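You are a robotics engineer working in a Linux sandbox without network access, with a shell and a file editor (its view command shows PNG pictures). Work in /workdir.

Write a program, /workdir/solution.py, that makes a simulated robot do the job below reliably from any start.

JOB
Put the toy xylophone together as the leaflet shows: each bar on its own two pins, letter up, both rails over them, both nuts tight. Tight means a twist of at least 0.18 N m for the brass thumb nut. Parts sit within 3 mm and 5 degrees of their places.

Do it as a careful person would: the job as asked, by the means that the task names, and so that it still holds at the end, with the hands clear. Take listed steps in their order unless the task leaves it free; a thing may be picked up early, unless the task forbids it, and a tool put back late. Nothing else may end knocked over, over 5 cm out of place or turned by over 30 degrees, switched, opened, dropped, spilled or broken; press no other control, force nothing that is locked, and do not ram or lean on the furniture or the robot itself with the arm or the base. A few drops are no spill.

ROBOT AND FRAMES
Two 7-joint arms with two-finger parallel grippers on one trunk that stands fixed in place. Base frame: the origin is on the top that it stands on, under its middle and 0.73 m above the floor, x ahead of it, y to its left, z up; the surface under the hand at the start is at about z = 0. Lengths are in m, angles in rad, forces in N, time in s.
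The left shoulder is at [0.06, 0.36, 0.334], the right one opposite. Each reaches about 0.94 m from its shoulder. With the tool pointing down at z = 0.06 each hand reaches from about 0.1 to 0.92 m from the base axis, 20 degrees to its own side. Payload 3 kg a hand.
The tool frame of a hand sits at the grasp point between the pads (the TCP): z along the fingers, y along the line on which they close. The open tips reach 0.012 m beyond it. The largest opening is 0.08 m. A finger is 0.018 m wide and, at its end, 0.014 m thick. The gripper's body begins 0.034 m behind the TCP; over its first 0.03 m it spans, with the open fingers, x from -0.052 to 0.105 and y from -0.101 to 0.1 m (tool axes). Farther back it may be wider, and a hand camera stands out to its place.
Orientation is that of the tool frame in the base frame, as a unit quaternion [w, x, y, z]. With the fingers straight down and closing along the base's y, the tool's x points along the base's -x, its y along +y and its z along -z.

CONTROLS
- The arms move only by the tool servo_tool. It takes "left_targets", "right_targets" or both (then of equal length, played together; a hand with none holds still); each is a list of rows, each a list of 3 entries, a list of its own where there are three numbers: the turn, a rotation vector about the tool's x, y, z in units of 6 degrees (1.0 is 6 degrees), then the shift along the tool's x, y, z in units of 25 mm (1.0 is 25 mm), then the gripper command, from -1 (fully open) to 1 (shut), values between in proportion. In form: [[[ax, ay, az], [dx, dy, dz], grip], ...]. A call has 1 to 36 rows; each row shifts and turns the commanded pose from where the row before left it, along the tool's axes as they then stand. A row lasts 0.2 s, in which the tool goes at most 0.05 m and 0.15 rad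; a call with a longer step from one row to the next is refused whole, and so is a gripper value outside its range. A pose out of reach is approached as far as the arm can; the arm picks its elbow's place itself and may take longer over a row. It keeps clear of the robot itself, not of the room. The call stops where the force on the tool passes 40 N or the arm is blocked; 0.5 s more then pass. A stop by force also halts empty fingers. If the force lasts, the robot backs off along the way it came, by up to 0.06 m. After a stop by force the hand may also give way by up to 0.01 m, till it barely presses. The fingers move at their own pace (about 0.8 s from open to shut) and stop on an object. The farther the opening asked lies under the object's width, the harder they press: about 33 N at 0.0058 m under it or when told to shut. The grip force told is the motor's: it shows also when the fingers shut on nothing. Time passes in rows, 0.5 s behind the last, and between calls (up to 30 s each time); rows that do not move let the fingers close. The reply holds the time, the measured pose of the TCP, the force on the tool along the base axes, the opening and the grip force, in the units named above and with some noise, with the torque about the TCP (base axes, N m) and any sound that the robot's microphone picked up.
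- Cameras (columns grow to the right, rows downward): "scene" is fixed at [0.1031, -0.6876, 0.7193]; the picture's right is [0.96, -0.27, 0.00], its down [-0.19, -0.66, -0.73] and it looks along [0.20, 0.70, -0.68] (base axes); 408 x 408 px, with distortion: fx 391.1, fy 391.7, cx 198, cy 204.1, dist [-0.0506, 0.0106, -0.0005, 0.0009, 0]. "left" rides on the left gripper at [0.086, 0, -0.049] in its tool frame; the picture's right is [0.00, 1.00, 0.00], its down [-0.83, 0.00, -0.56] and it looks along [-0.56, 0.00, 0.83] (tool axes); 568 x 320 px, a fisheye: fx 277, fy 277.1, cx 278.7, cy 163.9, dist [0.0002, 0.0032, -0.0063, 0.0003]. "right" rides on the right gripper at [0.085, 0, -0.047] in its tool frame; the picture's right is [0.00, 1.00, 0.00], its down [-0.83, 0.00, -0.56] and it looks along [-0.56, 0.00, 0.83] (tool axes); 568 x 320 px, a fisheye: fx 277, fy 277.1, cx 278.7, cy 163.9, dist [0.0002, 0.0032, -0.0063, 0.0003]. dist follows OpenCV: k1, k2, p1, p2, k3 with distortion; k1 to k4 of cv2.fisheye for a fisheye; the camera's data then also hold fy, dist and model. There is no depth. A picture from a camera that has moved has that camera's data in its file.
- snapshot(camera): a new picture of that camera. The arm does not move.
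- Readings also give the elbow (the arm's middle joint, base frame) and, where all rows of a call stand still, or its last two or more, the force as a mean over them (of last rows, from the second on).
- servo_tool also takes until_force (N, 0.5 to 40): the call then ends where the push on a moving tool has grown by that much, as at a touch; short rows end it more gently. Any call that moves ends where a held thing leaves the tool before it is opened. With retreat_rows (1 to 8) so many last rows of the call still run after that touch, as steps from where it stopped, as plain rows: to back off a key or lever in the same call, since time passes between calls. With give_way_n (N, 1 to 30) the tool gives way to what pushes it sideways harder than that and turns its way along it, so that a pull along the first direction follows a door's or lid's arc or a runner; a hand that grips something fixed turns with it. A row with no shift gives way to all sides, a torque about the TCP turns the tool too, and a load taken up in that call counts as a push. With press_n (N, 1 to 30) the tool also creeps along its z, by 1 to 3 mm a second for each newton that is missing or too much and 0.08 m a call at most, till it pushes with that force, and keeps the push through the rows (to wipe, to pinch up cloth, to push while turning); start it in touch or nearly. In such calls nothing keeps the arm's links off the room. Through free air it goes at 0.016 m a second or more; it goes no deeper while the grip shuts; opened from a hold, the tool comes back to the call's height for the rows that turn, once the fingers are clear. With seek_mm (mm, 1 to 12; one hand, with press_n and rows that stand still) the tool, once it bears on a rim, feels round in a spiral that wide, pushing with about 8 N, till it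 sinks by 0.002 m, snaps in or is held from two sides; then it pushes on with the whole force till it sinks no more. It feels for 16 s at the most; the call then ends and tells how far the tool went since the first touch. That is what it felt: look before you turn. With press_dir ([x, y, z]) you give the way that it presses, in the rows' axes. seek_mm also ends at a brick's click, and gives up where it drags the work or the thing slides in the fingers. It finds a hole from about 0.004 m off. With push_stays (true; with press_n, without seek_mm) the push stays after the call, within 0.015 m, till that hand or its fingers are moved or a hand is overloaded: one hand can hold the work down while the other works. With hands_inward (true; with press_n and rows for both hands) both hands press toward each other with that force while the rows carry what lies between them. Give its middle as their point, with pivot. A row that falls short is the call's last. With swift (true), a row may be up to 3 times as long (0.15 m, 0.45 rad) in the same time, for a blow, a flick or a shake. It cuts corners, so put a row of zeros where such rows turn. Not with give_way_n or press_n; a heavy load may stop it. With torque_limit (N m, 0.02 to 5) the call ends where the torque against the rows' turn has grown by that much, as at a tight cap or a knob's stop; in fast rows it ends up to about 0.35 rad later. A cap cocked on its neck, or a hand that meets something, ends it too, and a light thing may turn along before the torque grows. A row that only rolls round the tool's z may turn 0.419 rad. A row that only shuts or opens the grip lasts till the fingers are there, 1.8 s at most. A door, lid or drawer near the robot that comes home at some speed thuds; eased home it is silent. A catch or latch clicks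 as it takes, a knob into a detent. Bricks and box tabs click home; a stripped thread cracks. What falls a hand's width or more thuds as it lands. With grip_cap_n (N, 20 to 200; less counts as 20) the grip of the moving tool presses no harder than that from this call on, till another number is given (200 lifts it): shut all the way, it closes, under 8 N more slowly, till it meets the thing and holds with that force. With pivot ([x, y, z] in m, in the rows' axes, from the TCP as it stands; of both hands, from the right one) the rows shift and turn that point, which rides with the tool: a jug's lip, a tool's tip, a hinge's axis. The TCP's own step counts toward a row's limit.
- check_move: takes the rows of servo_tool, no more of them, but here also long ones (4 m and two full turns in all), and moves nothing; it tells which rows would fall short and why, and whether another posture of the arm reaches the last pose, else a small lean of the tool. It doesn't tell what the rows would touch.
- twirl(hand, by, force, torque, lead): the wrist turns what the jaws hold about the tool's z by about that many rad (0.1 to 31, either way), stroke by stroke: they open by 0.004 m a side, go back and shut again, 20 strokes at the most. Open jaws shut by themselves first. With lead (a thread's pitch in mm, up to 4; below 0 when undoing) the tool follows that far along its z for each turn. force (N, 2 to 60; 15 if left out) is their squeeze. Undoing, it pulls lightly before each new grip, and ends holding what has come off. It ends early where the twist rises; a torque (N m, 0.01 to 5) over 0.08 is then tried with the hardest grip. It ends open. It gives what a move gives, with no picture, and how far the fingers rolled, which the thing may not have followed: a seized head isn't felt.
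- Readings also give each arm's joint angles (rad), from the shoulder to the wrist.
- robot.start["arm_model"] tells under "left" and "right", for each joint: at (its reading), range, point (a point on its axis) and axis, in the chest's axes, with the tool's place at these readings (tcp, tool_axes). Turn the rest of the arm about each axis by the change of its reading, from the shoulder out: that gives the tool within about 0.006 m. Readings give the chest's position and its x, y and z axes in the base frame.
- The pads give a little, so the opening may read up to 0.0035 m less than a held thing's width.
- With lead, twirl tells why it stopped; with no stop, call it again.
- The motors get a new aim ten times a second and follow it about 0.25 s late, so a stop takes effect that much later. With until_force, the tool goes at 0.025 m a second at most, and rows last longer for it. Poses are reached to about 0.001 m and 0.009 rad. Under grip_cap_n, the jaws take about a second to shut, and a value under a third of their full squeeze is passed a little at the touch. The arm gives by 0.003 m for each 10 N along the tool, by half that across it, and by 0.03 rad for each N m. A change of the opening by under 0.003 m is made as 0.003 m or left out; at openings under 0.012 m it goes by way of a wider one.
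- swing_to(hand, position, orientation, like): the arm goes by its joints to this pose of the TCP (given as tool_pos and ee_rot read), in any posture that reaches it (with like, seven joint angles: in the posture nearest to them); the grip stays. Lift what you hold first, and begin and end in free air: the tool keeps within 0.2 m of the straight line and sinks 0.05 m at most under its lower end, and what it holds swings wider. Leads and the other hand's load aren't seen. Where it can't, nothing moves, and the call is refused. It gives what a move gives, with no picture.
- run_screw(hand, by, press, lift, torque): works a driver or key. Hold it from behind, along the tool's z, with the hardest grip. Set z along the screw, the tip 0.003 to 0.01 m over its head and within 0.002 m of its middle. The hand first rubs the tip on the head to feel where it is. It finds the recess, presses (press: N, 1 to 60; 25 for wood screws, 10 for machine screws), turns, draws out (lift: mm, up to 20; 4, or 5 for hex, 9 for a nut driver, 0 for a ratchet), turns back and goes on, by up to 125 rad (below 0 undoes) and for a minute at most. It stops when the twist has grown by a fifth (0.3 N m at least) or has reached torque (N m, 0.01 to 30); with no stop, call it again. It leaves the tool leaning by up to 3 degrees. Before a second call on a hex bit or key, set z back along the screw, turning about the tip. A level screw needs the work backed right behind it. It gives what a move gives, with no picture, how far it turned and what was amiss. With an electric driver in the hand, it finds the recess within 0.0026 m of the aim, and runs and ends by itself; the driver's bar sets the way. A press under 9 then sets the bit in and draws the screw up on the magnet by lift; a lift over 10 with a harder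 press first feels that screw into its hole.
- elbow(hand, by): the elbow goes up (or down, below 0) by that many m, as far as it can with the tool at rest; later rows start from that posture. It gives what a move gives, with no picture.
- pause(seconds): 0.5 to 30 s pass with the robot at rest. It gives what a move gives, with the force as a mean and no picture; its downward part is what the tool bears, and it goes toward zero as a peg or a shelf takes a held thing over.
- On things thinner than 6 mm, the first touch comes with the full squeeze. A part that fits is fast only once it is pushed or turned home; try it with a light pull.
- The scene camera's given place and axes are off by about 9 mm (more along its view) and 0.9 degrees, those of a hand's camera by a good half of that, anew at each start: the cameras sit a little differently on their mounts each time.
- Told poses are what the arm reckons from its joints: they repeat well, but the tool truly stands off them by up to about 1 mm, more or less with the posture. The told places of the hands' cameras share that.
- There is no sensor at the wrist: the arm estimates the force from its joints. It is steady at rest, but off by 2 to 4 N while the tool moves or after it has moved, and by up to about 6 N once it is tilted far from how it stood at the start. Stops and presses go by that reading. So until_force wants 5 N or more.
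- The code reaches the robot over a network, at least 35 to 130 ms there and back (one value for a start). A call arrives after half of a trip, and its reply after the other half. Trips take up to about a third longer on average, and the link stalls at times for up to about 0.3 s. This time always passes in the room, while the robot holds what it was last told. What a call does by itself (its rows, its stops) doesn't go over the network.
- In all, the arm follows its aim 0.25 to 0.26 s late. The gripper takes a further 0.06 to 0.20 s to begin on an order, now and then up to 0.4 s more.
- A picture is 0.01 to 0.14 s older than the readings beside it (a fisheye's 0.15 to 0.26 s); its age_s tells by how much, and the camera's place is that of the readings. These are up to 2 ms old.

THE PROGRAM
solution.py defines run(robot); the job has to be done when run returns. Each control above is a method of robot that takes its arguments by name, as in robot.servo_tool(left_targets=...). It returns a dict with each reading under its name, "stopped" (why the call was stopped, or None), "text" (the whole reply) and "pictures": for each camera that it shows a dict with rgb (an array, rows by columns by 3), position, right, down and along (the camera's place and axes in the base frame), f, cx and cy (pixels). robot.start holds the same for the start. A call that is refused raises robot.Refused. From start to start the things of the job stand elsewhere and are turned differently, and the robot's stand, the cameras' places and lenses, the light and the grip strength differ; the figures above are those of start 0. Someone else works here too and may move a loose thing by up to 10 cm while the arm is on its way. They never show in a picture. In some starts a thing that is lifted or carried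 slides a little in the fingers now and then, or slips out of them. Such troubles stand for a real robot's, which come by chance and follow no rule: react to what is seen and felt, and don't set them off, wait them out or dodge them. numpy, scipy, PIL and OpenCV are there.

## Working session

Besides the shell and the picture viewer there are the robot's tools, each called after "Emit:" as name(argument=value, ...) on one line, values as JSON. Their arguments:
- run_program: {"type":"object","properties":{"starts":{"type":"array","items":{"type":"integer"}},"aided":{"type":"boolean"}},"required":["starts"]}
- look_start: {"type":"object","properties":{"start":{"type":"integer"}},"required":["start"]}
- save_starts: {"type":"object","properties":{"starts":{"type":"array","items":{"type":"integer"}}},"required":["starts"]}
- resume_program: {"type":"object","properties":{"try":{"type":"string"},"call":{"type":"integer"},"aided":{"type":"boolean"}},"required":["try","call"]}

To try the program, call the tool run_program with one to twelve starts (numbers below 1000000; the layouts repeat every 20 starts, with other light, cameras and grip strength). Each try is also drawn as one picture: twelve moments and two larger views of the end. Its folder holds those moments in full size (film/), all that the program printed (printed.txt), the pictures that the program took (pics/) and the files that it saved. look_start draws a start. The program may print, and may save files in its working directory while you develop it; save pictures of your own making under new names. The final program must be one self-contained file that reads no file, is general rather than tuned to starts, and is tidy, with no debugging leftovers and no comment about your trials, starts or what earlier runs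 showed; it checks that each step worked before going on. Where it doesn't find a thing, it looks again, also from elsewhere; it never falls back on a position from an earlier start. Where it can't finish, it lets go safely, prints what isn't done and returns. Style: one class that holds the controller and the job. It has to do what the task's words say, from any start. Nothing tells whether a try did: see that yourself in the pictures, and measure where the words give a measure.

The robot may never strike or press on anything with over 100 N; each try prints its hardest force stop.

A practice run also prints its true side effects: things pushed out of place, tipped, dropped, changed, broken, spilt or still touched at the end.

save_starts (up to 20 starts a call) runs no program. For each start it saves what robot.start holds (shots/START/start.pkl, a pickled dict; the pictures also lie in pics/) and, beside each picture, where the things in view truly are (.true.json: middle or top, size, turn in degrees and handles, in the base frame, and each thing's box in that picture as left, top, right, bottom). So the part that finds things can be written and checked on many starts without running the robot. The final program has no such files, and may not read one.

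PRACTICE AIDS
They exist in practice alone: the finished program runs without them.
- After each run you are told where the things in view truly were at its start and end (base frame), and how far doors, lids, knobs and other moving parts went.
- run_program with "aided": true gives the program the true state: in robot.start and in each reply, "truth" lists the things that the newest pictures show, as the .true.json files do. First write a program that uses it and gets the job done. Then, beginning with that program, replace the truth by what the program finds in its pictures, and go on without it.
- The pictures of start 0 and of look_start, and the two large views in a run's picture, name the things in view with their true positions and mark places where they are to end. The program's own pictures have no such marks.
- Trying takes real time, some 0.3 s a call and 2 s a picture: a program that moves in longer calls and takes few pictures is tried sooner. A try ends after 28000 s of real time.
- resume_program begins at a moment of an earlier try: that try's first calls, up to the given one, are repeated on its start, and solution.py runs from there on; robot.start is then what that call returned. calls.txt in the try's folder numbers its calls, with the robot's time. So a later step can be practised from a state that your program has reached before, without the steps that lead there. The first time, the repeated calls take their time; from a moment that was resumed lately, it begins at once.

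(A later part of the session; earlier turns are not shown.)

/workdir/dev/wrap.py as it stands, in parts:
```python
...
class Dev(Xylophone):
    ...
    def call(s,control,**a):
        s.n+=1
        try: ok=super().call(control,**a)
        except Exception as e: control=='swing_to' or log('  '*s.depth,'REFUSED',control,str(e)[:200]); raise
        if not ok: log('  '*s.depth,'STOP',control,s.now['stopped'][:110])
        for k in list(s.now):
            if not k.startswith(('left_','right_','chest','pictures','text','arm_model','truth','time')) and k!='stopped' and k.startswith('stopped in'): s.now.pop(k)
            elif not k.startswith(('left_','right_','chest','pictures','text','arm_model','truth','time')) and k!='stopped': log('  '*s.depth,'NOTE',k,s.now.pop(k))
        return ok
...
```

View /workdir/runs/013_start5/film.png

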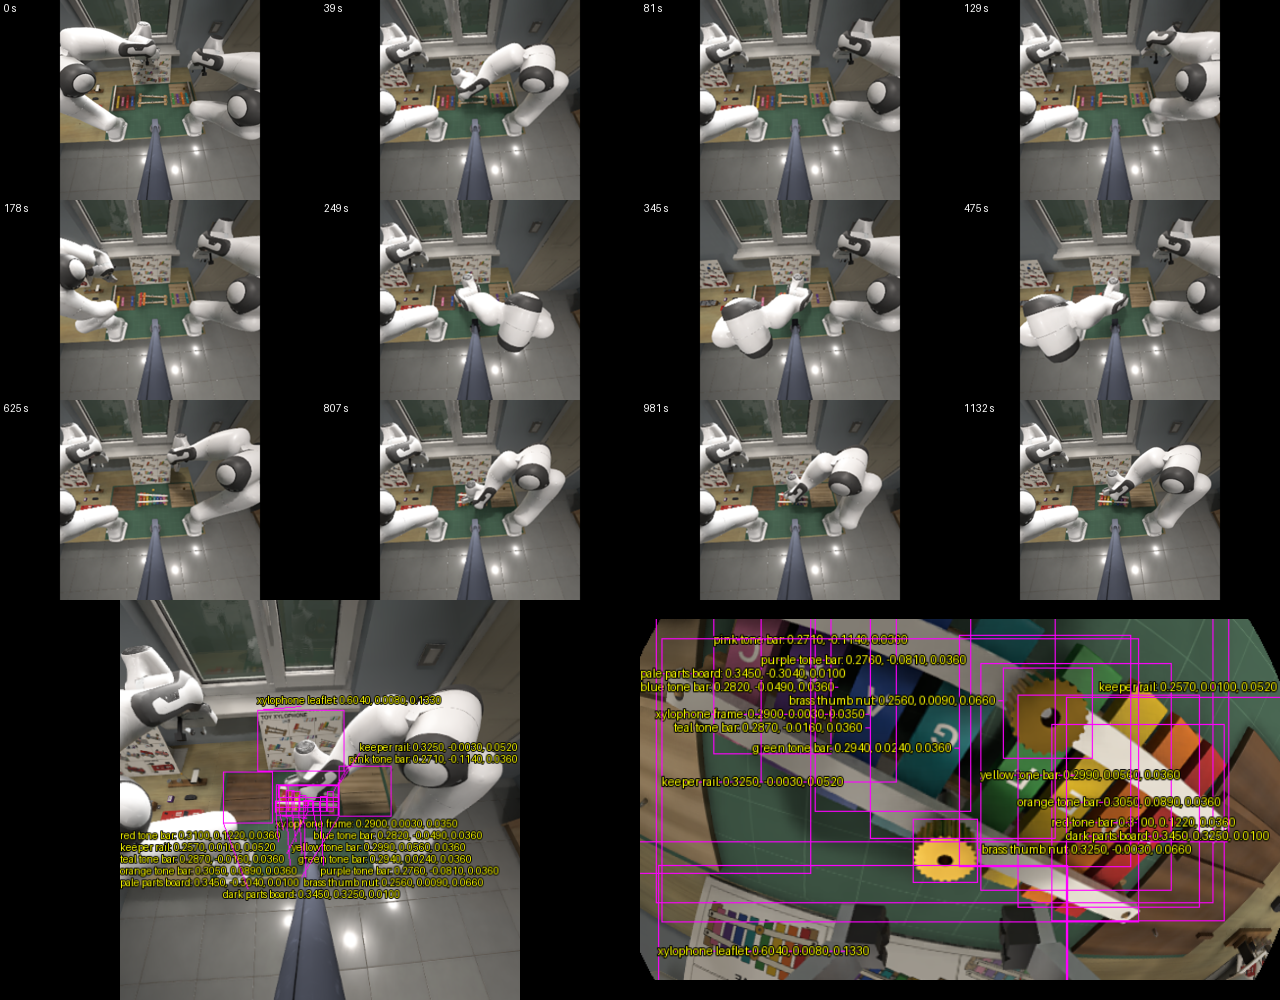

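```bash
cd /workdir/dev && sed -i "s/'arm_model','truth','time'))/'arm_model','truth','time','head pan','left joints','right joints'))/g" wrap.py && cat > v.sh <<'E'
#!/bin/bash
# usage: v.sh run_dir pattern [n]
awk -v p="$2" '$0~p{f=1} f' /workdir/runs/$1/out.txt | grep -v "NOTE head\|joints allow" | cut -c1-${4:-230} | head -${3:-100}
E
chmod +x v.sh; awk '/MARK/{f=1} f' ../runs/013_start5/out.txt | grep -E "TWIRL|TRUTH|STOP|MARK|above|NOTE (fing|strok|the|heard)" | cut -c1-250 | tail -n +18; echo; awk '/MARK/{f=1} f' ../runs/013_start8/out.txt | grep -E "TWIRL|TRUTH|STOP|MARK|above|NOTE (fing|strok|the|heard)" | cut -c1-250 | head -50
```

```text
TWIRL {'by': 12.6, 'lead': 1.0, 'torque': 0.25} [258.4  13.   76.7] 806.7 0.0388 [-0.9, -1.1, -2.1] [0.05, -0.01, 0.05] [ 0.7  0.2  0.3  2.6 -0.2  0.3  0.9]
      TRUTH [('frame', [0.293, 0.01, 0.035], 0, -94.0), ('nut', [0.258, 0.013, 0.066], 0, -86.0)]
 STOP twirl the twist at the wrist rose to the torque asked for
 NOTE fingers rolled 4.59
 NOTE strokes 9
TWIRL {'by': 12.6, 'lead': 1.0, 'torque': 0.25} [256.   12.3  76.3] 876.4 0.0389 [-1.0, -0.1, -2.4] [-0.06, 0.0, 0.03] [ 1.1  0.2 -0.   2.7  0.   0.3 -0.4]
      TRUTH [('frame', [0.29, 0.007, 0.035], 0, -97.0), ('nut', [0.256, 0.012, 0.066], 0, -107.0)]
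      TRUTH [('frame', [0.29, 0.007, 0.035], 0, -97.0), ('nut', [0.256, 0.012, 0.066], 0, -107.0)]
      TRUTH [('frame', [0.29, 0.007, 0.035], 0, -97.0), ('nut', [0.256, 0.012, 0.066], 0, -107.0), ('nut', [0.409, -0.346, 0.017], 0, -140.0)]
      TRUTH [('frame', [0.29, 0.007, 0.035], 0, -97.0), ('nut', [0.256, 0.012, 0.066], 0, -107.0), ('nut', [0.409, -0.346, 0.017], 0, -140.0)]
      TRUTH [('frame', [0.29, 0.007, 0.035], 0, -97.0), ('nut', [0.256, 0.012, 0.066], 0, -107.0), ('nut', [0.409, -0.346, 0.017], 0, -140.0)]
      TRUTH [('frame', [0.29, 0.007, 0.035], 0, -97.0), ('nut', [0.256, 0.012, 0.066], 0, -107.0), ('nut', [0.409, -0.346, 0.017], 0, -140.0)]
      TRUTH [('frame', [0.29, 0.007, 0.035], 0, -97.0), ('nut', [0.256, 0.012, 0.066], 0, -107.0), ('nut', [0.409, -0.346, 0.017], 0, -140.0)]
      TRUTH [('frame', [0.29, 0.007, 0.035], 0, -97.0), ('nut', [0.256, 0.012, 0.066], 0, -107.0), ('nut', [0.329, 0.007, 0.104], 0, -54.0)]
      TRUTH [('frame', [0.29, 0.007, 0.035], 0, -97.0), ('nut', [0.256, 0.012, 0.066], 0, -107.0), ('nut', [0.326, 0.006, 0.093], 0, -57.0)]
      TRUTH [('frame', [0.29, 0.007, 0.035], 0, -97.0), ('nut', [0.256, 0.012, 0.066], 0, -107.0), ('nut', [0.326, 0.004, 0.084], 0, -57.0)]
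MARK 554
 STOP servo_tool stopped in row 4 (right hand): the force on the tool changed by as much as was asked; the commanded pose now l
above seat 13.01231122076471 entry 12.5
 STOP servo_tool stopped in row 5 (right hand): it sank and bears again, or is held from two sides; the commanded pose is now t
 NOTE the right tool went since the first touch [-0.0014, -0.001, -0.0062]
above seat [-1.1 -0.9  6.8] 930.6
      TRUTH [('frame', [0.29, 0.007, 0.035], 0, -97.0), ('nut', [0.256, 0.012, 0.066], 0, -107.0), ('nut', [0.325, 0.003, 0.072], 0, -58.0)]
 NOTE fingers rolled 12.601
 NOTE strokes 5
TWIRL {'by': 12.6, 'lead': 1.0, 'torque': 0.25} [324.3   1.9  80.5] 980.5 0.0394 [-1.3, 0.5, -2.5] [-0.1, 0.03, 0.01] [ 1.2  0.2 -0.2  2.6  0.1  0.3  0.2]
      TRUTH [('frame', [0.29, 0.007, 0.035], 0, -98.0), ('nut', [0.256, 0.011, 0.066], 0, -107.0), ('nut', [0.325, 0.002, 0.07], 0, -61.0)]
 NOTE fingers rolled 12.601
 NOTE strokes 6
TWIRL {'by': 12.6, 'lead': 1.0, 'torque': 0.25} [325.1  -0.3  80.3] 1034.6 0.0392 [-1.0, 0.2, -1.3] [-0.01, -0.11, 0.0] [ 1.   0.2 -0.1  2.6  0.1  0.3  0.3]
      TRUTH [('frame', [0.291, 0.005, 0.035], 0, -98.0), ('nut', [0.256, 0.01, 0.066], 0, -108.0), ('nut', [0.325, 0.0, 0.068], 0, -65.0)]
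 NOTE fingers rolled 12.601
 NOTE strokes 6
TWIRL {'by': 12.6, 'lead': 1.0, 'torque': 0.25} [325.2  -2.3  78.7] 1088.3 0.0391 [-1.5, 0.1, -0.9] [-0.17, -0.11, -0.08] [ 1.1  0.2 -0.1  2.6  0.1  0.3  0.3]
      TRUTH [('frame', [0.29, 0.003, 0.035], 0, -99.0), ('nut', [0.256, 0.009, 0.066], 0, -109.0), ('nut', [0.325, -0.002, 0.066], 0, -69.0)]
 STOP twirl the twist at the wrist rose to the torque asked for
 NOTE fingers rolled 1.606
 NOTE strokes 5
TWIRL {'by': 12.6, 'lead': 1.0, 'torque': 0.25} [325.1  -2.7  77.6] 1127.5 0.0397 [-0.7, 0.0, -2.9] [0.09, 0.01, -0.01] [ 1.   0.2 -0.1  2.6  0.   0.3  0.6]
      TRUTH [('frame', [0.29, 0.003, 0.035], 0, -100.0), ('nut', [0.256, 0.009, 0.066], 0, -110.0), ('nut', [0.325, -0.003, 0.066], 0, -85.0)]
      TRUTH [('frame', [0.29, 0.003, 0.035], 0, -100.0), ('nut', [0.256, 0.009, 0.066], 0, -110.0), ('nut', [0.325, -0.003, 0.066], 0, -85.0)]

MARK 504
above seat 12.440292151420035 entry 12.5
 STOP servo_tool stopped in row 5 (left hand): the force on the tool passed its limit at 40 N (the readings are from after the 
 NOTE the left tool went since the first touch [0.0012, -0.0047, -0.0022]
above seat [ 1.1 -4.2  4.6] 672.3
      TRUTH [('frame', [0.275, -0.003, 0.035], 0, -93.0), ('nut', [0.241, -0.001, 0.072], 0, -111.0), ('nut', [0.504, -0.244, 0.011], 45, 160.0)]
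 NOTE fingers rolled 12.601
 NOTE strokes 6
TWIRL {'by': 12.6, 'lead': 1.0, 'torque': 0.25} [240.5  -1.4  79.1] 722.0 0.0394 [-0.2, -3.4, 0.1] [0.17, -0.06, -0.09] [-0.7 -0.5  2.   2.6  1.   0.5 -1.5]
      TRUTH [('frame', [0.275, -0.003, 0.035], 0, -93.0), ('nut', [0.241, -0.001, 0.07], 0, -113.0), ('nut', [0.504, -0.244, 0.011], 45, 160.0)]
 NOTE fingers rolled 12.601
 NOTE strokes 6
TWIRL {'by': 12.6, 'lead': 1.0, 'torque': 0.25} [240.9   0.7  79.6] 773.6 0.0394 [0.0, -2.2, 0.0] [0.27, 0.0, -0.01] [-0.8 -0.4  2.   2.6  1.   0.5 -1.6]
      TRUTH [('frame', [0.275, -0.002, 0.035], 0, -95.0), ('nut', [0.241, 0.001, 0.068], 0, -114.0), ('nut', [0.504, -0.244, 0.011], 45, 160.0)]
 NOTE fingers rolled 12.601
 NOTE strokes 6
TWIRL {'by': 12.6, 'lead': 1.0, 'torque': 0.25} [241.1   3.9  77.1] 825.6 0.0394 [-1.6, -1.7, -1.1] [0.36, -0.23, -0.15] [-0.8 -0.4  2.   2.6  1.   0.5 -1.6]
      TRUTH [('frame', [0.275, -0.001, 0.035], 0, -97.0), ('nut', [0.241, 0.003, 0.066], 0, -116.0), ('nut', [0.504, -0.244, 0.011], 45, 160.0)]
 STOP twirl the grip shut on nothing
 NOTE fingers rolled 3.857
 NOTE strokes 3
TWIRL {'by': 12.6, 'lead': 1.0, 'torque': 0.25} [242.7   6.7  75.6] 858.7 0.0 [-0.5, -0.2, -0.8] [0.1, -0.22, -0.17] [-0.9 -0.4  2.2  2.7  0.9  0.4 -2.3]
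      TRUTH [('frame', [0.239, -0.015, 0.035], 0, 131.0), ('nut', [0.265, 0.008, 0.066], 0, 97.0), ('nut', [0.504, -0.244, 0.011], 45, 160.0)]
      TRUTH [('frame', [0.239, -0.015, 0.035], 0, 131.0), ('nut', [0.265, 0.008, 0.066], 0, 97.0), ('nut', [0.504, -0.244, 0.011], 45, 160.0)]
      TRUTH [('frame', [0.239, -0.015, 0.035], 0, 131.0), ('nut', [0.265, 0.008, 0.066], 0, 97.0), ('nut', [0.504, -0.244, 0.011], 45, 160.0)]
      TRUTH [('frame', [0.239, -0.015, 0.035], 0, 131.0), ('nut', [0.265, 0.008, 0.066], 0, 97.0), ('nut', [0.504, -0.244, 0.011], 45, 160.0)]
      TRUTH [('frame', [0.239, -0.015, 0.035], 0, 131.0), ('nut', [0.265, 0.008, 0.066], 0, 97.0), ('nut', [0.504, -0.244, 0.011], 45, 160.0)]
      TRUTH [('frame', [0.239, -0.015, 0.035], 0, 131.0), ('nut', [0.265, 0.008, 0.066], 0, 97.0), ('nut', [0.504, -0.244, 0.011], 45, 160.0)]
      TRUTH [('frame', [0.239, -0.015, 0.035], 0, 131.0), ('nut', [0.265, 0.008, 0.066], 0, 97.0), ('nut', [0.504, -0.244, 0.011], 45, 160.0)]
      TRUTH [('frame', [0.239, -0.015, 0.035], 0, 131.0), ('nut', [0.265, 0.008, 0.066], 0, 97.0), ('nut', [0.336, -0.059, 0.216], 74, 107.0)]
   STOP servo_tool stopped in row 6 (right hand): the force on the tool changed by as much as was asked; the commanded pose now l
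      TRUTH [('frame', [0.239, -0.015, 0.035], 0, 131.0), ('nut', [0.265, 0.008, 0.066], 0, 97.0), ('nut', [0.403, 0.0, 0.011], 41, -115.0)]
      TRUTH [('frame', [0.239, -0.015, 0.035], 0, 131.0), ('nut', [0.265, 0.008, 0.066], 0, 97.0), ('nut', [0.403, 0.0, 0.011], 41, -115.0)]
      TRUTH [('frame', [0.239, -0.015, 0.035], 0, 131.0), ('nut', [0.265, 0.008, 0.066], 0, 97.0), ('nut', [0.403, 0.0, 0.011], 41, -115.0)]
      TRUTH [('frame', [0.239, -0.015, 0.035], 0, 131.0), ('nut', [0.265, 0.008, 0.066], 0, 97.0), ('nut', [0.403, 0.0, 0.011], 41, -115.0)]
      TRUTH [('frame', [0.239, -0.015, 0.035], 0, 131.0), ('nut', [0.265, 0.008, 0.066], 0, 97.0), ('nut', [0.403, 0.0, 0.011], 41, -115.0)]
   STOP servo_tool stopped in row 9 (right hand): the force on the tool changed by as much as was asked; the commanded pose now l
      TRUTH [('frame', [0.239, -0.015, 0.035], 0, 131.0), ('nut', [0.265, 0.008, 0.066], 0, 97.0), ('nut', [0.403, 0.0, 0.011], 41, -115.0)]
      TRUTH [('frame', [0.239, -0.015, 0.035], 0, 131.0), ('nut', [0.265, 0.008, 0.066], 0, 97.0), ('nut', [0.403, 0.0, 0.011], 41, -115.0)]
   STOP servo_tool stopped in row 9 (left hand): the force on the tool changed by as much as was asked; the commanded pose now li
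      TRUTH [('frame', [0.239, -0.015, 0.035], 0, 131.0), ('nut', [0.265, 0.008, 0.066], 0, 97.0), ('nut', [0.34, 0.061, 0.212], 27, -69.0)]
   STOP servo_tool stopped in row 8 (left hand): the force on the tool changed by as much as was asked; the commanded pose now li
      TRUTH [('frame', [0.239, -0.015, 0.035], 0, 131.0), ('nut', [0.265, 0.008, 0.066], 0, 97.0), ('nut', [0.371, 0.033, 0.009], 0, -68.0)]
      TRUTH [('frame', [0.239, -0.015, 0.035], 0, 131.0), ('nut', [0.265, 0.008, 0.066], 0, 97.0), ('nut', [0.371, 0.033, 0.009], 0, -68.0)]
      TRUTH [('frame', [0.239, -0.015, 0.035], 0, 131.0), ('nut', [0.265, 0.008, 0.066], 0, 97.0), ('nut', [0.371, 0.033, 0.009], 0, -68.0)]
      TRUTH [('frame', [0.239, -0.015, 0.035], 0, 131.0), ('nut', [0.265, 0.008, 0.066], 0, 97.0), ('nut', [0.371, 0.033, 0.009], 0, -68.0)]
      TRUTH [('frame', [0.239, -0.015, 0.035], 0, 131.0), ('nut', [0.265, 0.008, 0.066], 0, 97.0), ('nut', [0.371, 0.033, 0.009], 0, -68.0)]
      TRUTH [('frame', [0.239, -0.015, 0.035], 0, 131.0), ('nut', [0.265, 0.008, 0.066], 0, 97.0), ('nut', [0.31, -0.006, 0.104], 0, -105.0)]
      TRUTH [('frame', [0.239, -0.015, 0.035], 0, 131.0), ('nut', [0.265, 0.008, 0.066], 0, 97.0), ('nut', [0.281, -0.001, 0.254], 20, -70.0)]
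MARK 653
```

```bash
cd /workdir/dev; grep -n "twirl" ../runs/013_start8/calls.txt | cut -c1-200; sed -n '515,522p' ../runs/013_start8/calls.txt | cut -c1-200; echo; ./v.sh 013_start11 ">place right pink|>place left pink" 40; echo ; grep -v "NOTE head\|joints allow" ../runs/013_start15/out.txt | awk '/NUT/{f=1} f' | grep -v "TRUTH\|fit#" | cut -c1-200 | head -90
```

```text
502:502 722.0 s twirl
506:506 773.6 s twirl
510:510 825.6 s twirl
514:514 858.7 s twirl
515 859.8 s pause
516 859.9 s snapshot
517 861.6 s servo_tool
518 862.7 s pause
519 862.7 s snapshot
520 864.6 s swing_to
521 866.3 s swing_to
522 868.0 s swing_to

  >place left pink bar t=459.5 n=340
    >line_up left pink bar t=459.5 n=340
       travel left 0 [104.9 -41.2 114.9] q [-0.2  1.   1.5  2.6 -1.3  1.  -2.4] risk [0.7] calls 9 cpu 1.0
      TRUTH [('frame', [0.224, -0.041, 0.035], 0, 180.0), ('nut', [0.468, 0.261, 0.017], 0, -152.0), ('nut', [0.423, -0.195, 0.017], 0, 121.0)]
       fit#122 v56 pink bar 0.93 [105.1 -41.5 105. ] r[ -0.6  -0.7 -90. ] d [ 0.1 -0.3  0.1] r[ 0.  -0.8  0. ] 
       fit#123 v56 frame 0.80 [223.9 -41.3   0.1] r[ -0.1   0.1 179.9] d [ 1.  -0.5  0.1] r[ 0.   0.  -0.1] 
       slide True [104.7 -41.   75.9] err [ 0.4  0.1 -0.1] [-0.14, -0.04, -0.34] F [-0.4, 0.3, -1.4] op 0.0234 q [-0.1  1.   1.3  2.6 -1.4  1.  -2.4]
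      TRUTH [('frame', [0.224, -0.041, 0.035], 0, 180.0), ('nut', [0.468, 0.261, 0.017], 0, -152.0), ('nut', [0.423, -0.195, 0.017], 0, 121.0)]
       fit#124 v57 pink bar 0.93 [105.  -41.3  66.1] r[ -0.4  -0.5 -90.4] d [0.3 0.  0. ] r[ 0.  -0.4  0.1] 
       fit#125 v57 frame 0.82 [223.7 -41.5   0.1] r[  0.1  -0.  179.9] d [0.2 0.3 0.1] r[-0. -0.  0.] 
       slide True [104.5 -41.1  67.1] err [0.  0.2 0.3] [0.05, 0.19, 0.29] F [0.3, -0.1, -0.5] op 0.0234 q [-0.1  1.   1.3  2.6 -1.4  1.  -2.3]
      TRUTH [('frame', [0.224, -0.041, 0.035], 0, 180.0), ('nut', [0.468, 0.261, 0.017], 0, -152.0), ('nut', [0.423, -0.195, 0.017], 0, 121.0)]
       fit#126 v58 pink bar 0.92 [104.2 -40.7  57.4] r[ -0.1   0.3 -89.9] d [-0.3  0.1 -0.2] r[-0.  0.  0.] 
       fit#127 v58 frame 0.83 [223.7 -41.3   0.1] r[  0.1   0.  179.8] d [ 0.  -0.2  0.1] r[ 0.  -0.  -0.1] 
       slide True [104.4 -41.1  63.8] err [-0.3 -0.7 -0.3] [0.1, 0.19, 0.31] F [1.1, 0.2, 0.7] op 0.0234 q [-0.1  1.   1.3  2.6 -1.4  1.  -2.3]
     slide False [104.4 -41.1  53.8] err [0.3 0.4 5.9] [0.1, 0.2, -0.18] F [-0.2, 1.0, -0.7] op 0.0234 q [-0.1  1.   1.3  2.6 -1.4  1.  -2.3]
     slide True [104.7 -40.7 115. ] err [-0.4 -0.3 -0.2] [0.0, -0.0, 0.16] F [-0.7, -0.5, -2.3] op 0.0234 q [-0.2  1.   1.5  2.6 -1.3  1.1 -2.4]
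    >line_up left pink bar t=485.3 n=360
       travel left 0 [104.3 -41.2 114.7] q [-0.2  1.   1.5  2.6 -1.3  1.  -2.4] risk [0.7] calls 1 cpu 0.2
      TRUTH [('frame', [0.224, -0.041, 0.035], 0, 180.0), ('nut', [0.468, 0.261, 0.017], 0, -152.0), ('nut', [0.423, -0.195, 0.017], 0, 121.0)]
       fit#128 v59 pink bar 0.92 [103.9 -41.1 104.4] r[ -0.1   0.3 -90.4] d [ 0.2 -0.3 -0.1] r[ 0.   0.1 -0. ] 
       fit#129 v59 frame 0.87 [223.7 -41.4  -0.2] r[ -0.1   0.1 179.9] d [ 0.   0.  -0.2] r[0. 0. 0.] 
       slide True [104.6 -41.   76. ] err [ 0.1 -0.2  0.3] [0.1, -0.29, 0.23] F [0.7, 0.3, -0.9] op 0.0234 q [-0.1  1.   1.3  2.6 -1.4  1.  -2.4]
      TRUTH [('frame', [0.224, -0.041, 0.035], 0, 180.0), ('nut', [0.468, 0.261, 0.017], 0, -152.0), ('nut', [0.423, -0.195, 0.017], 0, 121.0)]
       fit#130 v60 pink bar 0.93 [104.7 -41.3  66.3] r[  0.1  -0.4 -89.9] d [-0.1  0.2  0.1] r[-0.  -0.2  0. ] 
       fit#131 v60 frame 0.86 [223.6 -41.3   0.1] r[  0.1   0.  179.9] d [ 0.1 -0.1  0.1] r[ 0. -0.  0.] 
       slide True [104.3 -41.1  67.4] err [-0.  -0.   0.3] [0.08, 0.06, -0.23] F [-0.4, 0.0, -0.2] op 0.0234 q [-0.1  1.   1.3  2.6 -1.4  1.  -2.4]
      TRUTH [('frame', [0.224, -0.041, 0.035], 0, 180.0), ('nut', [0.468, 0.261, 0.017], 0, -152.0), ('nut', [0.423, -0.195, 0.017], 0, 121.0)]
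       fit#132 v61 pink bar 0.92 [103.9 -41.2  57.6] r[ -0.2   0.1 -90.4] d [ 0.3 -0.2 -0.1] r[-0.  -0.1 -0.1] 
       fit#133 v61 frame 0.84 [223.5 -41.4   0. ] r[  0.1   0.  179.8] d [0.1 0.1 0. ] r[ 0.  -0.1 -0. ] 
       slide True [104.5 -40.8  63.9] err [ 0.   0.6 -0.6] [-0.12, 0.16, 0.23] F [-1.3, -0.2, 1.8] op 0.0234 q [-0.1  1.   1.3  2.6 -1.4  1.  -2.3]
     slide False [104.5 -40.8  53.9] err [ 0.  -0.1  5.7] [-0.12, 0.16, 0.23] F [0.3, 0.6, -0.4] op 0.0234 q [-0.   1.   1.3  2.6 -1.4  1.  -2.3]
     slide True [104.5 -40.9 115. ] err [ 0.3  0.2 -0.4] [0.0, -0.0, -0.0] F [0.0, -0.5, -2.3] op 0.0234 q [-0.2  1.   1.5  2.6 -1.3  1.  -2.4]
    >line_up left pink bar t=497.5 n=372
       travel left 0 [104.8 -40.6 114.9] q [-0.2  1.   1.5  2.6 -1.3  1.  -2.4] risk [0.7] calls 1 cpu 0.2
      TRUTH [('frame', [0.224, -0.041, 0.035], 0, 180.0), ('nut', [0.468, 0.261, 0.017], 0, -152.0), ('nut', [0.423, -0.195, 0.017], 0, 121.0)]
       fit#134 v62 pink bar 0.91 [104.4 -40.6 104.6] r[ -0.1   0.3 -89.9] d [-0.2  0.1 -0.1] r[-0.   0.3  0. ] 
       fit#135 v62 frame 0.83 [223.9 -41.5  -0. ] r[ -0.    0.  179.9] d [-0.4  0.1 -0. ] r[0.  0.  0.1] 
       slide True [104.7 -41.2  76.2] err [ 0.2 -0.1 -0.2] [-0.02, -0.23, -0.29] F [-1.2, -0.7, -0.2] op 0.0234 q [-0.1  1.   1.3  2.6 -1.4  1.  -2.4]
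      TRUTH [('frame', [0.224, -0.041, 0.035], 0, 180.0), ('nut', [0.468, 0.261, 0.017], 0, -152.0), ('nut', [0.423, -0.195, 0.017], 0, 121.0)]

NUT [473.3 182.2  12.7] r[ 71.9  67.3 -72.1] 89.79799453685816
>pick thumb nut t=579.5 n=454
   travel left 0 [473.6 181.8 114.8] q [-1.2 -1.1  1.7  2.4  1.3  1.1 -0.5] risk [0.1] calls 1 cpu 1.3
   slide True [473.6 182.4  55. ] err [-0.2  0.4 -0.5] [-0.03, -0.01, 0.38] F [1.0, -1.1, 1.5] op 0.0322 q [-1.3 -1.1  1.9  2.4  1.5  1.  -0.6]
   slide True [473.  182.3  20.5] err [ 0.7 -0.2 -0.1] [-0.09, -0.0, -0.28] F [1.0, -0.3, 0.1] op 0.0322 q [-1.4 -1.2  2.   2.4  1.6  1.  -0.6]
   slide True [473.7 182.1 115. ] err [ 0.2  0.5 -0.1] [0.0, -0.0, 0.0] F [1.6, -1.4, -0.7] op 0.0178 q [-1.2 -1.1  1.7  2.5  1.3  1.1 -0.5]
<pick left
>set_down left t=597.5 n=464
   swing 0 tilt 0 3 3 rot 8 z 0.11 0.11 0.13 dev 0.00 [-1.2 -1.1  1.7  2.5  1.3  1.1 -0.5] [ 0.2 -0.  -0.1  0.1 -0.1  0.   0.2] [430.9 161.2 126.8] err 0.08
   travel left 0 [343.8  60.2 224.2] q [-0.7 -0.5  1.3  2.4  0.7  1.3  0.2] risk [0.] calls 8 cpu 1.1
   travel left 0 [389.5 143.5 115.1] q [-1.1 -1.   1.6  2.5  1.3  1.3 -1.4] risk [0.8] calls 3 cpu 1.5
   slide True [389.2 143.5  35.1] err [-0.  -0.   0.1] [0.12, 0.0, 0.02] F [0.6, -1.6, 0.2] op 0.0178 q [-1.2 -1.   1.9  2.5  1.5  1.2 -1.5]
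   STOP servo_tool stopped in row 9 (left hand): the force on the tool changed by as much as was asked; the commanded pose now li
   slide False [389.2 143.5  19.1] err [-0.   0.3  1.5] [0.12, 0.0, 0.02] F [0.4, -1.5, 1.3] op 0.0178 q [-1.3 -1.1  1.9  2.5  1.5  1.2 -1.5]
   slide True [389.2 143.8 115. ] err [ 0.8  0.8 -0.1] [-0.0, 0.0, 0.0] F [-0.1, -1.8, -0.3] op 0.0248 q [-1.1 -1.   1.6  2.5  1.3  1.3 -1.4]
<set_down None
>measure thumb nut t=626.3 n=481
   swing 0 tilt 6 6 0 rot 64 z 0.14 0.12 0.12 dev 0.00 [-1.  -1.   1.6  2.5  1.3  1.2 -0.3] [ 0.1 -0.1  0.   0.1  0.  -0.1  1.1] [388.4 144.4 124.4] err 0.55
   travel left 0 [388.7 144.1 124.4] q [-0.9 -0.4  1.6  2.7  0.9  0.6  1.1] risk [0.2] calls 11 cpu 0.8
   travel left 1 [389.7 142.9 124.1] q [-0.9 -0.9  1.6  2.6  1.3  1.   0.2] risk [0.1] calls 1 cpu 0.3
   travel left 1 [388.3 141.2 123.8] q [-0.9 -1.   1.6  2.6  1.3  1.  -1.4] risk [0.1] calls 1 cpu 0.3
<measure True
NUT [383.6 140.9  13.1] r[ 110.    29.4 -110.8] 89.62399617704578
>pick thumb nut t=644.4 n=500
   travel left 0 [383.8 140.7 115.2] q [-0.9 -1.   1.6  2.6  1.3  1.  -1.3] risk [0.1] calls 1 cpu 1.3
   slide True [383.7 140.9  55. ] err [ 0.7  0.3 -0.4] [-0.06, -0.03, 0.1] F [1.0, -0.6, 1.5] op 0.0318 q [-1.  -0.9  1.9  2.6  1.5  0.9 -1.4]
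   slide True [383.7 140.8  20.6] err [ 0.5 -0.2  0.1] [-0.03, -0.09, -0.06] F [0.3, -0.1, 0.3] op 0.0318 q [-1.1 -0.9  2.   2.6  1.5  0.8 -1.4]
   slide True [384.2 140.6 115. ] err [-0.5  0.7 -0.3] [-0.1, 0.06, 0.0] F [1.5, -1.3, -1.8] op 0.0178 q [-0.9 -0.8  1.7  2.6  1.2  0.9 -1.3]
<pick left
>set_down left t=660.9 n=510
   travel left 0 [344.2  59.5 224.1] q [-0.8 -0.9  1.4  2.4  1.   1.6 -0. ] risk [0.] calls 2 cpu 0.5
   travel left 0 [404.9 142.8 115. ] q [-1.1 -1.   1.7  2.4  1.2  1.3 -1.9] risk [0.8] calls 2 cpu 1.5
   slide True [404.5 142.5  35.1] err [-0.2 -0.9 -0.3] [-0.16, -0.24, 0.02] F [0.9, -0.6, 0.0] op 0.0178 q [-1.3 -1.   1.9  2.4  1.3  1.2 -1.9]
   STOP servo_tool stopped in row 8 (left hand): the force on the tool changed by as much as was asked; the commanded pose now li
   slide False [404.5 142.5  19.1] err [-0.8 -0.2  1.6] [-0.3, 0.01, -0.37] F [0.5, -0.8, -0.3] op 0.0178 q [-1.3 -1.1  2.   2.4  1.4  1.2 -1.9]
   slide True [403.7 142.3 115. ] err [ 0.8 -0.5 -0.1] [0.0, -0.0, -0.0] F [0.1, -0.8, -0.7] op 0.0248 q [-1.1 -1.   1.7  2.4  1.1  1.3 -1.9]
<set_down None
>measure thumb nut t=685.7 n=520
   swing 0 tilt 4 4 0 rot 79 z 0.14 0.12 0.12 dev 0.00 [-1.  -0.9  1.6  2.5  1.2  1.1 -0.5] [ 0.1 -0.1  0.   0.1  0.1 -0.   1.3] [402.7 143.8 124.4] err 0.66
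   travel left 1 [401.1 143.6 124. ] q [-1.1  0.9  1.5  2.6 -1.2  1.  -2.9] risk [0.1] calls 10 cpu 0.8
   travel left 0 [403.5 141.2 124.1] q [-1.1  1.   1.5  2.6 -1.3  1.   1. ] risk [0.1] calls 2 cpu 0.4
   travel left 1 [403.  140.8 123.7] q [-1.1  1.   1.5  2.6 -1.3  1.1  0.3] risk [0.1] calls 1 cpu 0.3
<measure True
NUT [397.6 142.4  12.6] r[-126.9    1.7  125.5] 90.62002943114621
>pick thumb nut t=711.2 n=539
   travel left 0 [398.1 142.7 115. ] q [-1.1  1.   1.5  2.6 -1.3  1.1 -0.2] risk [0.1] calls 1 cpu 1.4
   slide True [397.7 142.6  55.3] err [-0.3  0.5 -0.6] [0.09, -0.05, 0.09] F [1.2, -1.7, 1.1] op 0.0318 q [-1.   1.   1.3  2.6 -1.5  1.  -0.1]
   slide True [397.9 142.4  20.4] err [-0.1 -0.9  0.9] [0.09, -0.22, -0.21] F [1.0, -0.1, 1.0] op 0.0318 q [-0.9  1.1  1.2  2.5 -1.6  1.  -0. ]
   slide True [397.9 141.6 115. ] err [-0.3  0.7 -0.7] [-0.0, 0.0, 0.0] F [0.6, -1.9, 0.6] op 0.0178 q [-1.1  1.   1.5  2.6 -1.3  1.1 -0.1]
<pick left
>set_down left t=728.2 n=549
   travel left 0 [343.6  59.8 223.6] q [-0.9  1.   1.7  2.4 -0.7  1.3  1.3] risk [0.] calls 2 cpu 0.4
   travel left 0 [386.8 146.4 114.5] q [-1.1  1.1  1.4  2.6 -1.1  1.   0.2] risk [0.9] calls 2 cpu 1.5
   slide True [386.7 146.   35.1] err [-0.1 -0.5  0.4] [-0.01, 0.29, -0.4] F [1.6, -0.8, 0.5] op 0.0178 q [-1.   1.1  1.2  2.5 -1.3  0.9  0.2]
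   STOP servo_tool stopped in row 9 (left hand): the force on the tool changed by as much as was asked; the commanded pose now li
   slide False [386.7 146.   19.1] err [ 0.1 -0.1  1.9] [0.14, 0.01, 0.18] F [1.2, -1.0, 1.6] op 0.0178 q [-1.   1.2  1.1  2.5 -1.3  0.9  0.2]
   slide True [386.8 145.9 115. ] err [ 0.2  0.5 -0.6] [-0.01, -0.01, -0.1] F [0.7, -1.3, -0.9] op 0.0248 q [-1.1  1.1  1.4  2.6 -1.1  1.   0.2]
<set_down None
>measure thumb nut t=752.8 n=559
   travel left 1 [385.7 146.6 124.2] q [-1.1  1.1  1.5  2.6 -1.4  1.2 -2.8] risk [0.1] calls 2 cpu 0.4
   travel left 0 [387.2 144.  124. ] q [-1.1  1.   1.5  2.6 -1.3  1.1  1. ] risk [0.1] calls 2 cpu 0.4
   travel left 1 [385.6 142.9 124.1] q [-1.1  1.1  1.5  2.6 -1.3  1.1  0.3] risk [0.1] calls 1 cpu 0.3
<measure True
NUT [380.5 143.7  12.2] r[ 109.6   29.8 -110.5] 89.50779824761649
>pick thumb nut t=771.1 n=570
   travel left 0 [381.1 143.  114.6] q [-1.1  1.   1.5  2.6 -1.3  1.1  0.4] risk [0.2] calls 1 cpu 1.4
   slide True [380.5 143.7  55.1] err [-0.6  0.8 -0.1] [0.05, -0.11, 0.12] F [0.7, 0.2, 1.3] op 0.0318 q [-1.   1.1  1.3  2.6 -1.5  1.   0.5]
   slide True [381.  143.5  20. ] err [0.7 0.  0.5] [-0.02, 0.01, -0.3] F [0.4, -0.8, 1.4] op 0.0318 q [-0.9  1.1  1.2  2.6 -1.6  0.9  0.5]
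   slide True [381.6 143.5 115. ] err [-0.2 -0.1 -1.1] [0.06, 0.1, 0.1] F [0.4, -0.8, -1.3] op 0.0178 q [-1.1  1.   1.5  2.6 -1.3  1.1  0.4]
<pick left
>set_down left t=787.4 n=580
   travel left 0 [343.4  59.9 223.5] q [-0.9  0.9  1.7  2.4 -0.7  1.3  1.3] risk [0.] calls 2 cpu 0.4
   travel left 0 [387.6 144.6 114.7] q [-1.   1.1  1.5  2.5 -1.1  1.2 -0.3] risk [0.8] calls 2 cpu 1.5
   slide True [387.  145.   35.1] err [-0.7  1.  -0.4] [-0.01, -0.07, -0.08] F [0.5, -0.3, -0.9] op 0.0178 q [-0.9  1.1  1.2  2.5 -1.2  1.1 -0.3]
   STOP servo_tool stopped in row 8 (left hand): the force on the tool changed by as much as was asked; the commanded pose now li
   slide False [387.  145.   19.1] err [-0.5  0.2  1.4] [0.0, -0.08, 0.0] F [0.3, -1.4, 0.2] op 0.0178 q [-0.9  1.2  1.2  2.4 -1.3  1.1 -0.2]
   slide True [386.4 145.2 115. ] err [ 1.   0.2 -0.3] [0.0, -0.0, 0.0] F [-0.2, -1.9, -0.1] op 0.0248 q [-1.   1.1  1.5  2.5 -1.1  1.2 -0.3]
<set_down None
>measure thumb nut t=811.8 n=590
   travel left 1 [384.6 146.6 124.6] q [-1.1  1.1  1.5  2.6 -1.4  1.2 -2.8] risk [0.1] calls 2 cpu 0.4
   travel left 0 [386.4 144.  124. ] q [-1.1  1.   1.5  2.6 -1.3  1.1  1. ] risk [0.1] calls 2 cpu 0.3
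   travel left 1 [385.6 143.6 124.3] q [-1.1  1.1  1.5  2.6 -1.3  1.1  0.3] risk [0.1] calls 1 cpu 0.3
<measure True
NUT [380.  145.8  12.9] r[-127.4    0.3  126.8] 90.26959588011759
>pick thumb nut t=829.4 n=601
   travel left 0 [380.3 145.6 115.2] q [-1.1  1.1  1.5  2.7 -1.4  1.1 -0.1] risk [0.2] calls 1 cpu 1.3
   slide True [380.3 145.5  55.3] err [-0.7 -0.1 -0.3] [0.08, -0.07, 0.24] F [0.6, -1.0, 1.4] op 0.0318 q [-1.   1.1  1.3  2.6 -1.5  1.  -0. ]
   slide True [380.4 145.1  20. ] err [ 0.1  0.6 -0.9] [0.08, -0.11, 0.14] F [0.5, 0.2, 0.2] op 0.0318 q [-0.9  1.1  1.2  2.6 -1.6  1.   0. ]
   slide True [380.5 145.6 115. ] err [0.1 0.8 1. ] [0.0, 0.0, -0.0] F [0.1, -1.5, -1.3] op 0.0178 q [-1.1  1.1  1.5  2.7 -1.4  1.1 -0.1]
<pick left
```

```bash
cd /workdir/dev; grep -v "NOTE head\|joints allow" ../runs/013_start8/out.txt | awk '/shut on nothing/{f=1} f' | grep -v "TRUTH" | cut -c1-220 | head -110 | grep -v "fit#.*nut 0\.[0-6]"
```

```text
 STOP twirl the grip shut on nothing
 NOTE stops so far 1, the hardest at 40 N
 NOTE fingers rolled 3.857
 NOTE strokes 3
TWIRL {'by': 12.6, 'lead': 1.0, 'torque': 0.25} [242.7   6.7  75.6] 858.7 0.0 [-0.5, -0.2, -0.8] [0.1, -0.22, -0.17] [-0.9 -0.4  2.2  2.7  0.9  0.4 -2.3]
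 NOTE stops so far 1, the hardest at 40 N
 fit#210 v92 frame 0.07 [275.7  -1.7  -0.1] r[  0.    0.  -97.1] d [-0.2  0.  -0.1] r[ 0.   0.  -0.1] 
 NOTE stops so far 1, the hardest at 40 N
 slide True [242.7   6.7 115. ] err [-0.5 -0.4 -0.2] [0.0, 0.0, -0.0] F [-1.2, -1.8, -1.3] op 0.0 q [-0.6 -0.2  1.8  2.7  0.6  0.4 -2.1]
 NOTE stops so far 1, the hardest at 40 N
>measure thumb nut t=862.7 n=526
   NOTE stops so far 1, the hardest at 40 N
   NOTE stops so far 1, the hardest at 40 N
   NOTE stops so far 1, the hardest at 40 N
   NOTE stops so far 1, the hardest at 40 N
   travel right 0 [ 497.1 -245.7  124.5] q [ 0.1  0.1  0.1  2.6 -0.   0.5 -0.8] risk [0.] calls 1 cpu 0.5
   NOTE stops so far 1, the hardest at 40 N
   NOTE stops so far 1, the hardest at 40 N
   travel right 1 [ 498.4 -246.   124.9] q [ 0.2  0.1  0.1  2.6 -0.   0.5 -0.2] risk [0.] calls 1 cpu 0.5
   NOTE stops so far 1, the hardest at 40 N
   NOTE stops so far 1, the hardest at 40 N
   travel right 1 [ 498.2 -248.2  124.6] q [ 0.3  0.1 -0.1  2.6  0.   0.5  1.4] risk [0.1] calls 1 cpu 0.5
   NOTE stops so far 1, the hardest at 40 N
   fit#214 v94 thumb nut 0.81 [ 503.8 -244.5    9.6] r[-20.8  42.8   7.7] d [-0.8  1.2  1. ] r[-21.7   2.3  -0.1] 
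   fit#215 v94 thumb nut 0.84 [ 503.7 -244.5    9.7] r[-13.1  46.4  28.5] d [-0.2  1.8  1.6] r[-0.6  6.7 -0. ] 
   fit#216 v94 thumb nut 0.83 [ 503.9 -244.6    9.6] r[-5.2 48.5 49.1] d [0.6 1.8 2.2] r[20.   2.6 -0.2] 
<measure True
NUT [ 503.7 -244.5    9.7] r[-13.1  46.4  28.5] 47.711577228817205
>pick thumb nut t=880.0 n=538
   NOTE stops so far 1, the hardest at 40 N
   NOTE stops so far 1, the hardest at 40 N
   NOTE stops so far 1, the hardest at 40 N
   NOTE stops so far 1, the hardest at 40 N
   travel right 0 [ 504.4 -244.3  114.6] q [ 1.8  1.  -1.4  2.5  1.5  1.  -1.3] risk [0.1] calls 4 cpu 1.9
   NOTE stops so far 1, the hardest at 40 N
   NOTE stops so far 1, the hardest at 40 N
   fit#238 v97 thumb nut 0.75 [ 502.2 -242.6    8.9] r[-13.5  46.5  28.6] d [ 0.3  2.4 -0.7] r[-0.4  0.2  0. ] 
   NOTE stops so far 1, the hardest at 40 N
   slide True [ 503.  -242.1   53.3] err [-0.   0.4  1.1] [0.01, -0.23, -0.23] F [1.3, -2.1, 1.7] op 0.0392 q [ 1.7  1.1 -1.2  2.5  1.7  0.9 -1.3]
   NOTE stops so far 1, the hardest at 40 N
   fit#239 v98 thumb nut 0.70 [ 503.4 -242.6    8.7] r[-13.7  46.1  28.8] d [ 0.8 -0.6  0.6] r[-0.3 -0.3 -0. ] 
   NOTE stops so far 1, the hardest at 40 N
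   slide True [ 504.1 -242.1   18.1] err [0.2 0.1 1.9] [0.13, 0.4, 0.16] F [-1.4, -1.6, 8.1] op 0.0396 q [ 1.6  1.1 -1.1  2.4  1.8  0.9 -1.4]
   NOTE stops so far 1, the hardest at 40 N
   NOTE stops so far 1, the hardest at 40 N
   slide True [ 504.5 -241.5  115. ] err [-0.6 -1.1 -2.2] [-0.34, -0.1, 0.08] F [0.6, -3.1, -0.1] op 0.0248 q [ 1.8  1.  -1.4  2.5  1.5  0.9 -1.3]
<pick right
>set_down right t=903.4 n=551
   NOTE stops so far 1, the hardest at 40 N
   NOTE stops so far 1, the hardest at 40 N
   NOTE stops so far 1, the hardest at 40 N
   swing 0 tilt 4 4 4 rot 16 z 0.14 0.12 0.12 dev 0.00 [ 1.9  1.  -1.5  2.5  1.3  1.  -0.8] [ 0.2  0.1 -0.   0.1 -0.   0.1  0.4] [ 426.2 -171.5  120.9] err 0.11
   NOTE stops so far 1, the hardest at 40 N
   NOTE stops so far 1, the hardest at 40 N
   NOTE stops so far 1, the hardest at 40 N
   NOTE stops so far 1, the hardest at 40 N
   NOTE stops so far 1, the hardest at 40 N
   NOTE stops so far 1, the hardest at 40 N
   travel right 0 [342.2 -59.1 224.8] q [ 1.1 -0.1 -0.4  2.5  0.2  1.1  0.6] risk [0.] calls 12 cpu 1.7
   NOTE stops so far 1, the hardest at 40 N
   NOTE stops so far 1, the hardest at 40 N
   NOTE stops so far 1, the hardest at 40 N
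   NOTE stops so far 1, the hardest at 40 N
   NOTE stops so far 1, the hardest at 40 N
   travel right 0 [405.    1.4 114.5] q [ 1.3  0.3 -0.5  2.4  0.9  0.6 -2.1] risk [0.6] calls 4 cpu 2.2
   NOTE stops so far 1, the hardest at 40 N
   slide True [405.5   1.7  35.2] err [0.5 0.3 0.1] [0.08, -0.01, -0.08] F [-0.7, -1.5, 1.0] op 0.0247 q [ 1.2  0.5 -0.4  2.3  1.2  0.6 -2.3]
   STOP servo_tool stopped in row 6 (right hand): the force on the tool changed by as much as was asked; the commanded pose now l
   NOTE stops so far 1, the hardest at 40 N
   slide False [405.5   1.7  19.2] err [-0.1  0.1  9.8] [-0.32, 0.24, -0.16] F [0.3, 0.5, 4.0] op 0.0247 q [ 1.2  0.5 -0.4  2.3  1.2  0.6 -2.3]
   NOTE stops so far 1, the hardest at 40 N
   NOTE stops so far 1, the hardest at 40 N
   slide True [405.6   1.7 115. ] err [-0.5 -0.7 -0.8] [0.07, -0.19, 0.22] F [0.5, -1.0, 0.5] op 0.0317 q [ 1.2  0.3 -0.5  2.4  0.9  0.6 -2.1]
<set_down None
>measure thumb nut t=936.9 n=573
   NOTE stops so far 1, the hardest at 40 N
   NOTE stops so far 1, the hardest at 40 N
   NOTE stops so far 1, the hardest at 40 N
   NOTE stops so far 1, the hardest at 40 N
   NOTE stops so far 1, the hardest at 40 N
   NOTE stops so far 1, the hardest at 40 N
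   travel left 1 [403.8   3.1 124.5] q [-0.5  0.7  1.2  2.3 -0.9  0.8 -2.8] risk [0.] calls 3 cpu 0.5
   NOTE stops so far 1, the hardest at 40 N
   NOTE stops so far 1, the hardest at 40 N
   NOTE stops so far 1, the hardest at 40 N
   travel left 0 [406.6   2.4 124.7] q [-0.5  0.7  1.2  2.3 -1.   0.8  1. ] risk [0.] calls 2 cpu 0.5
```

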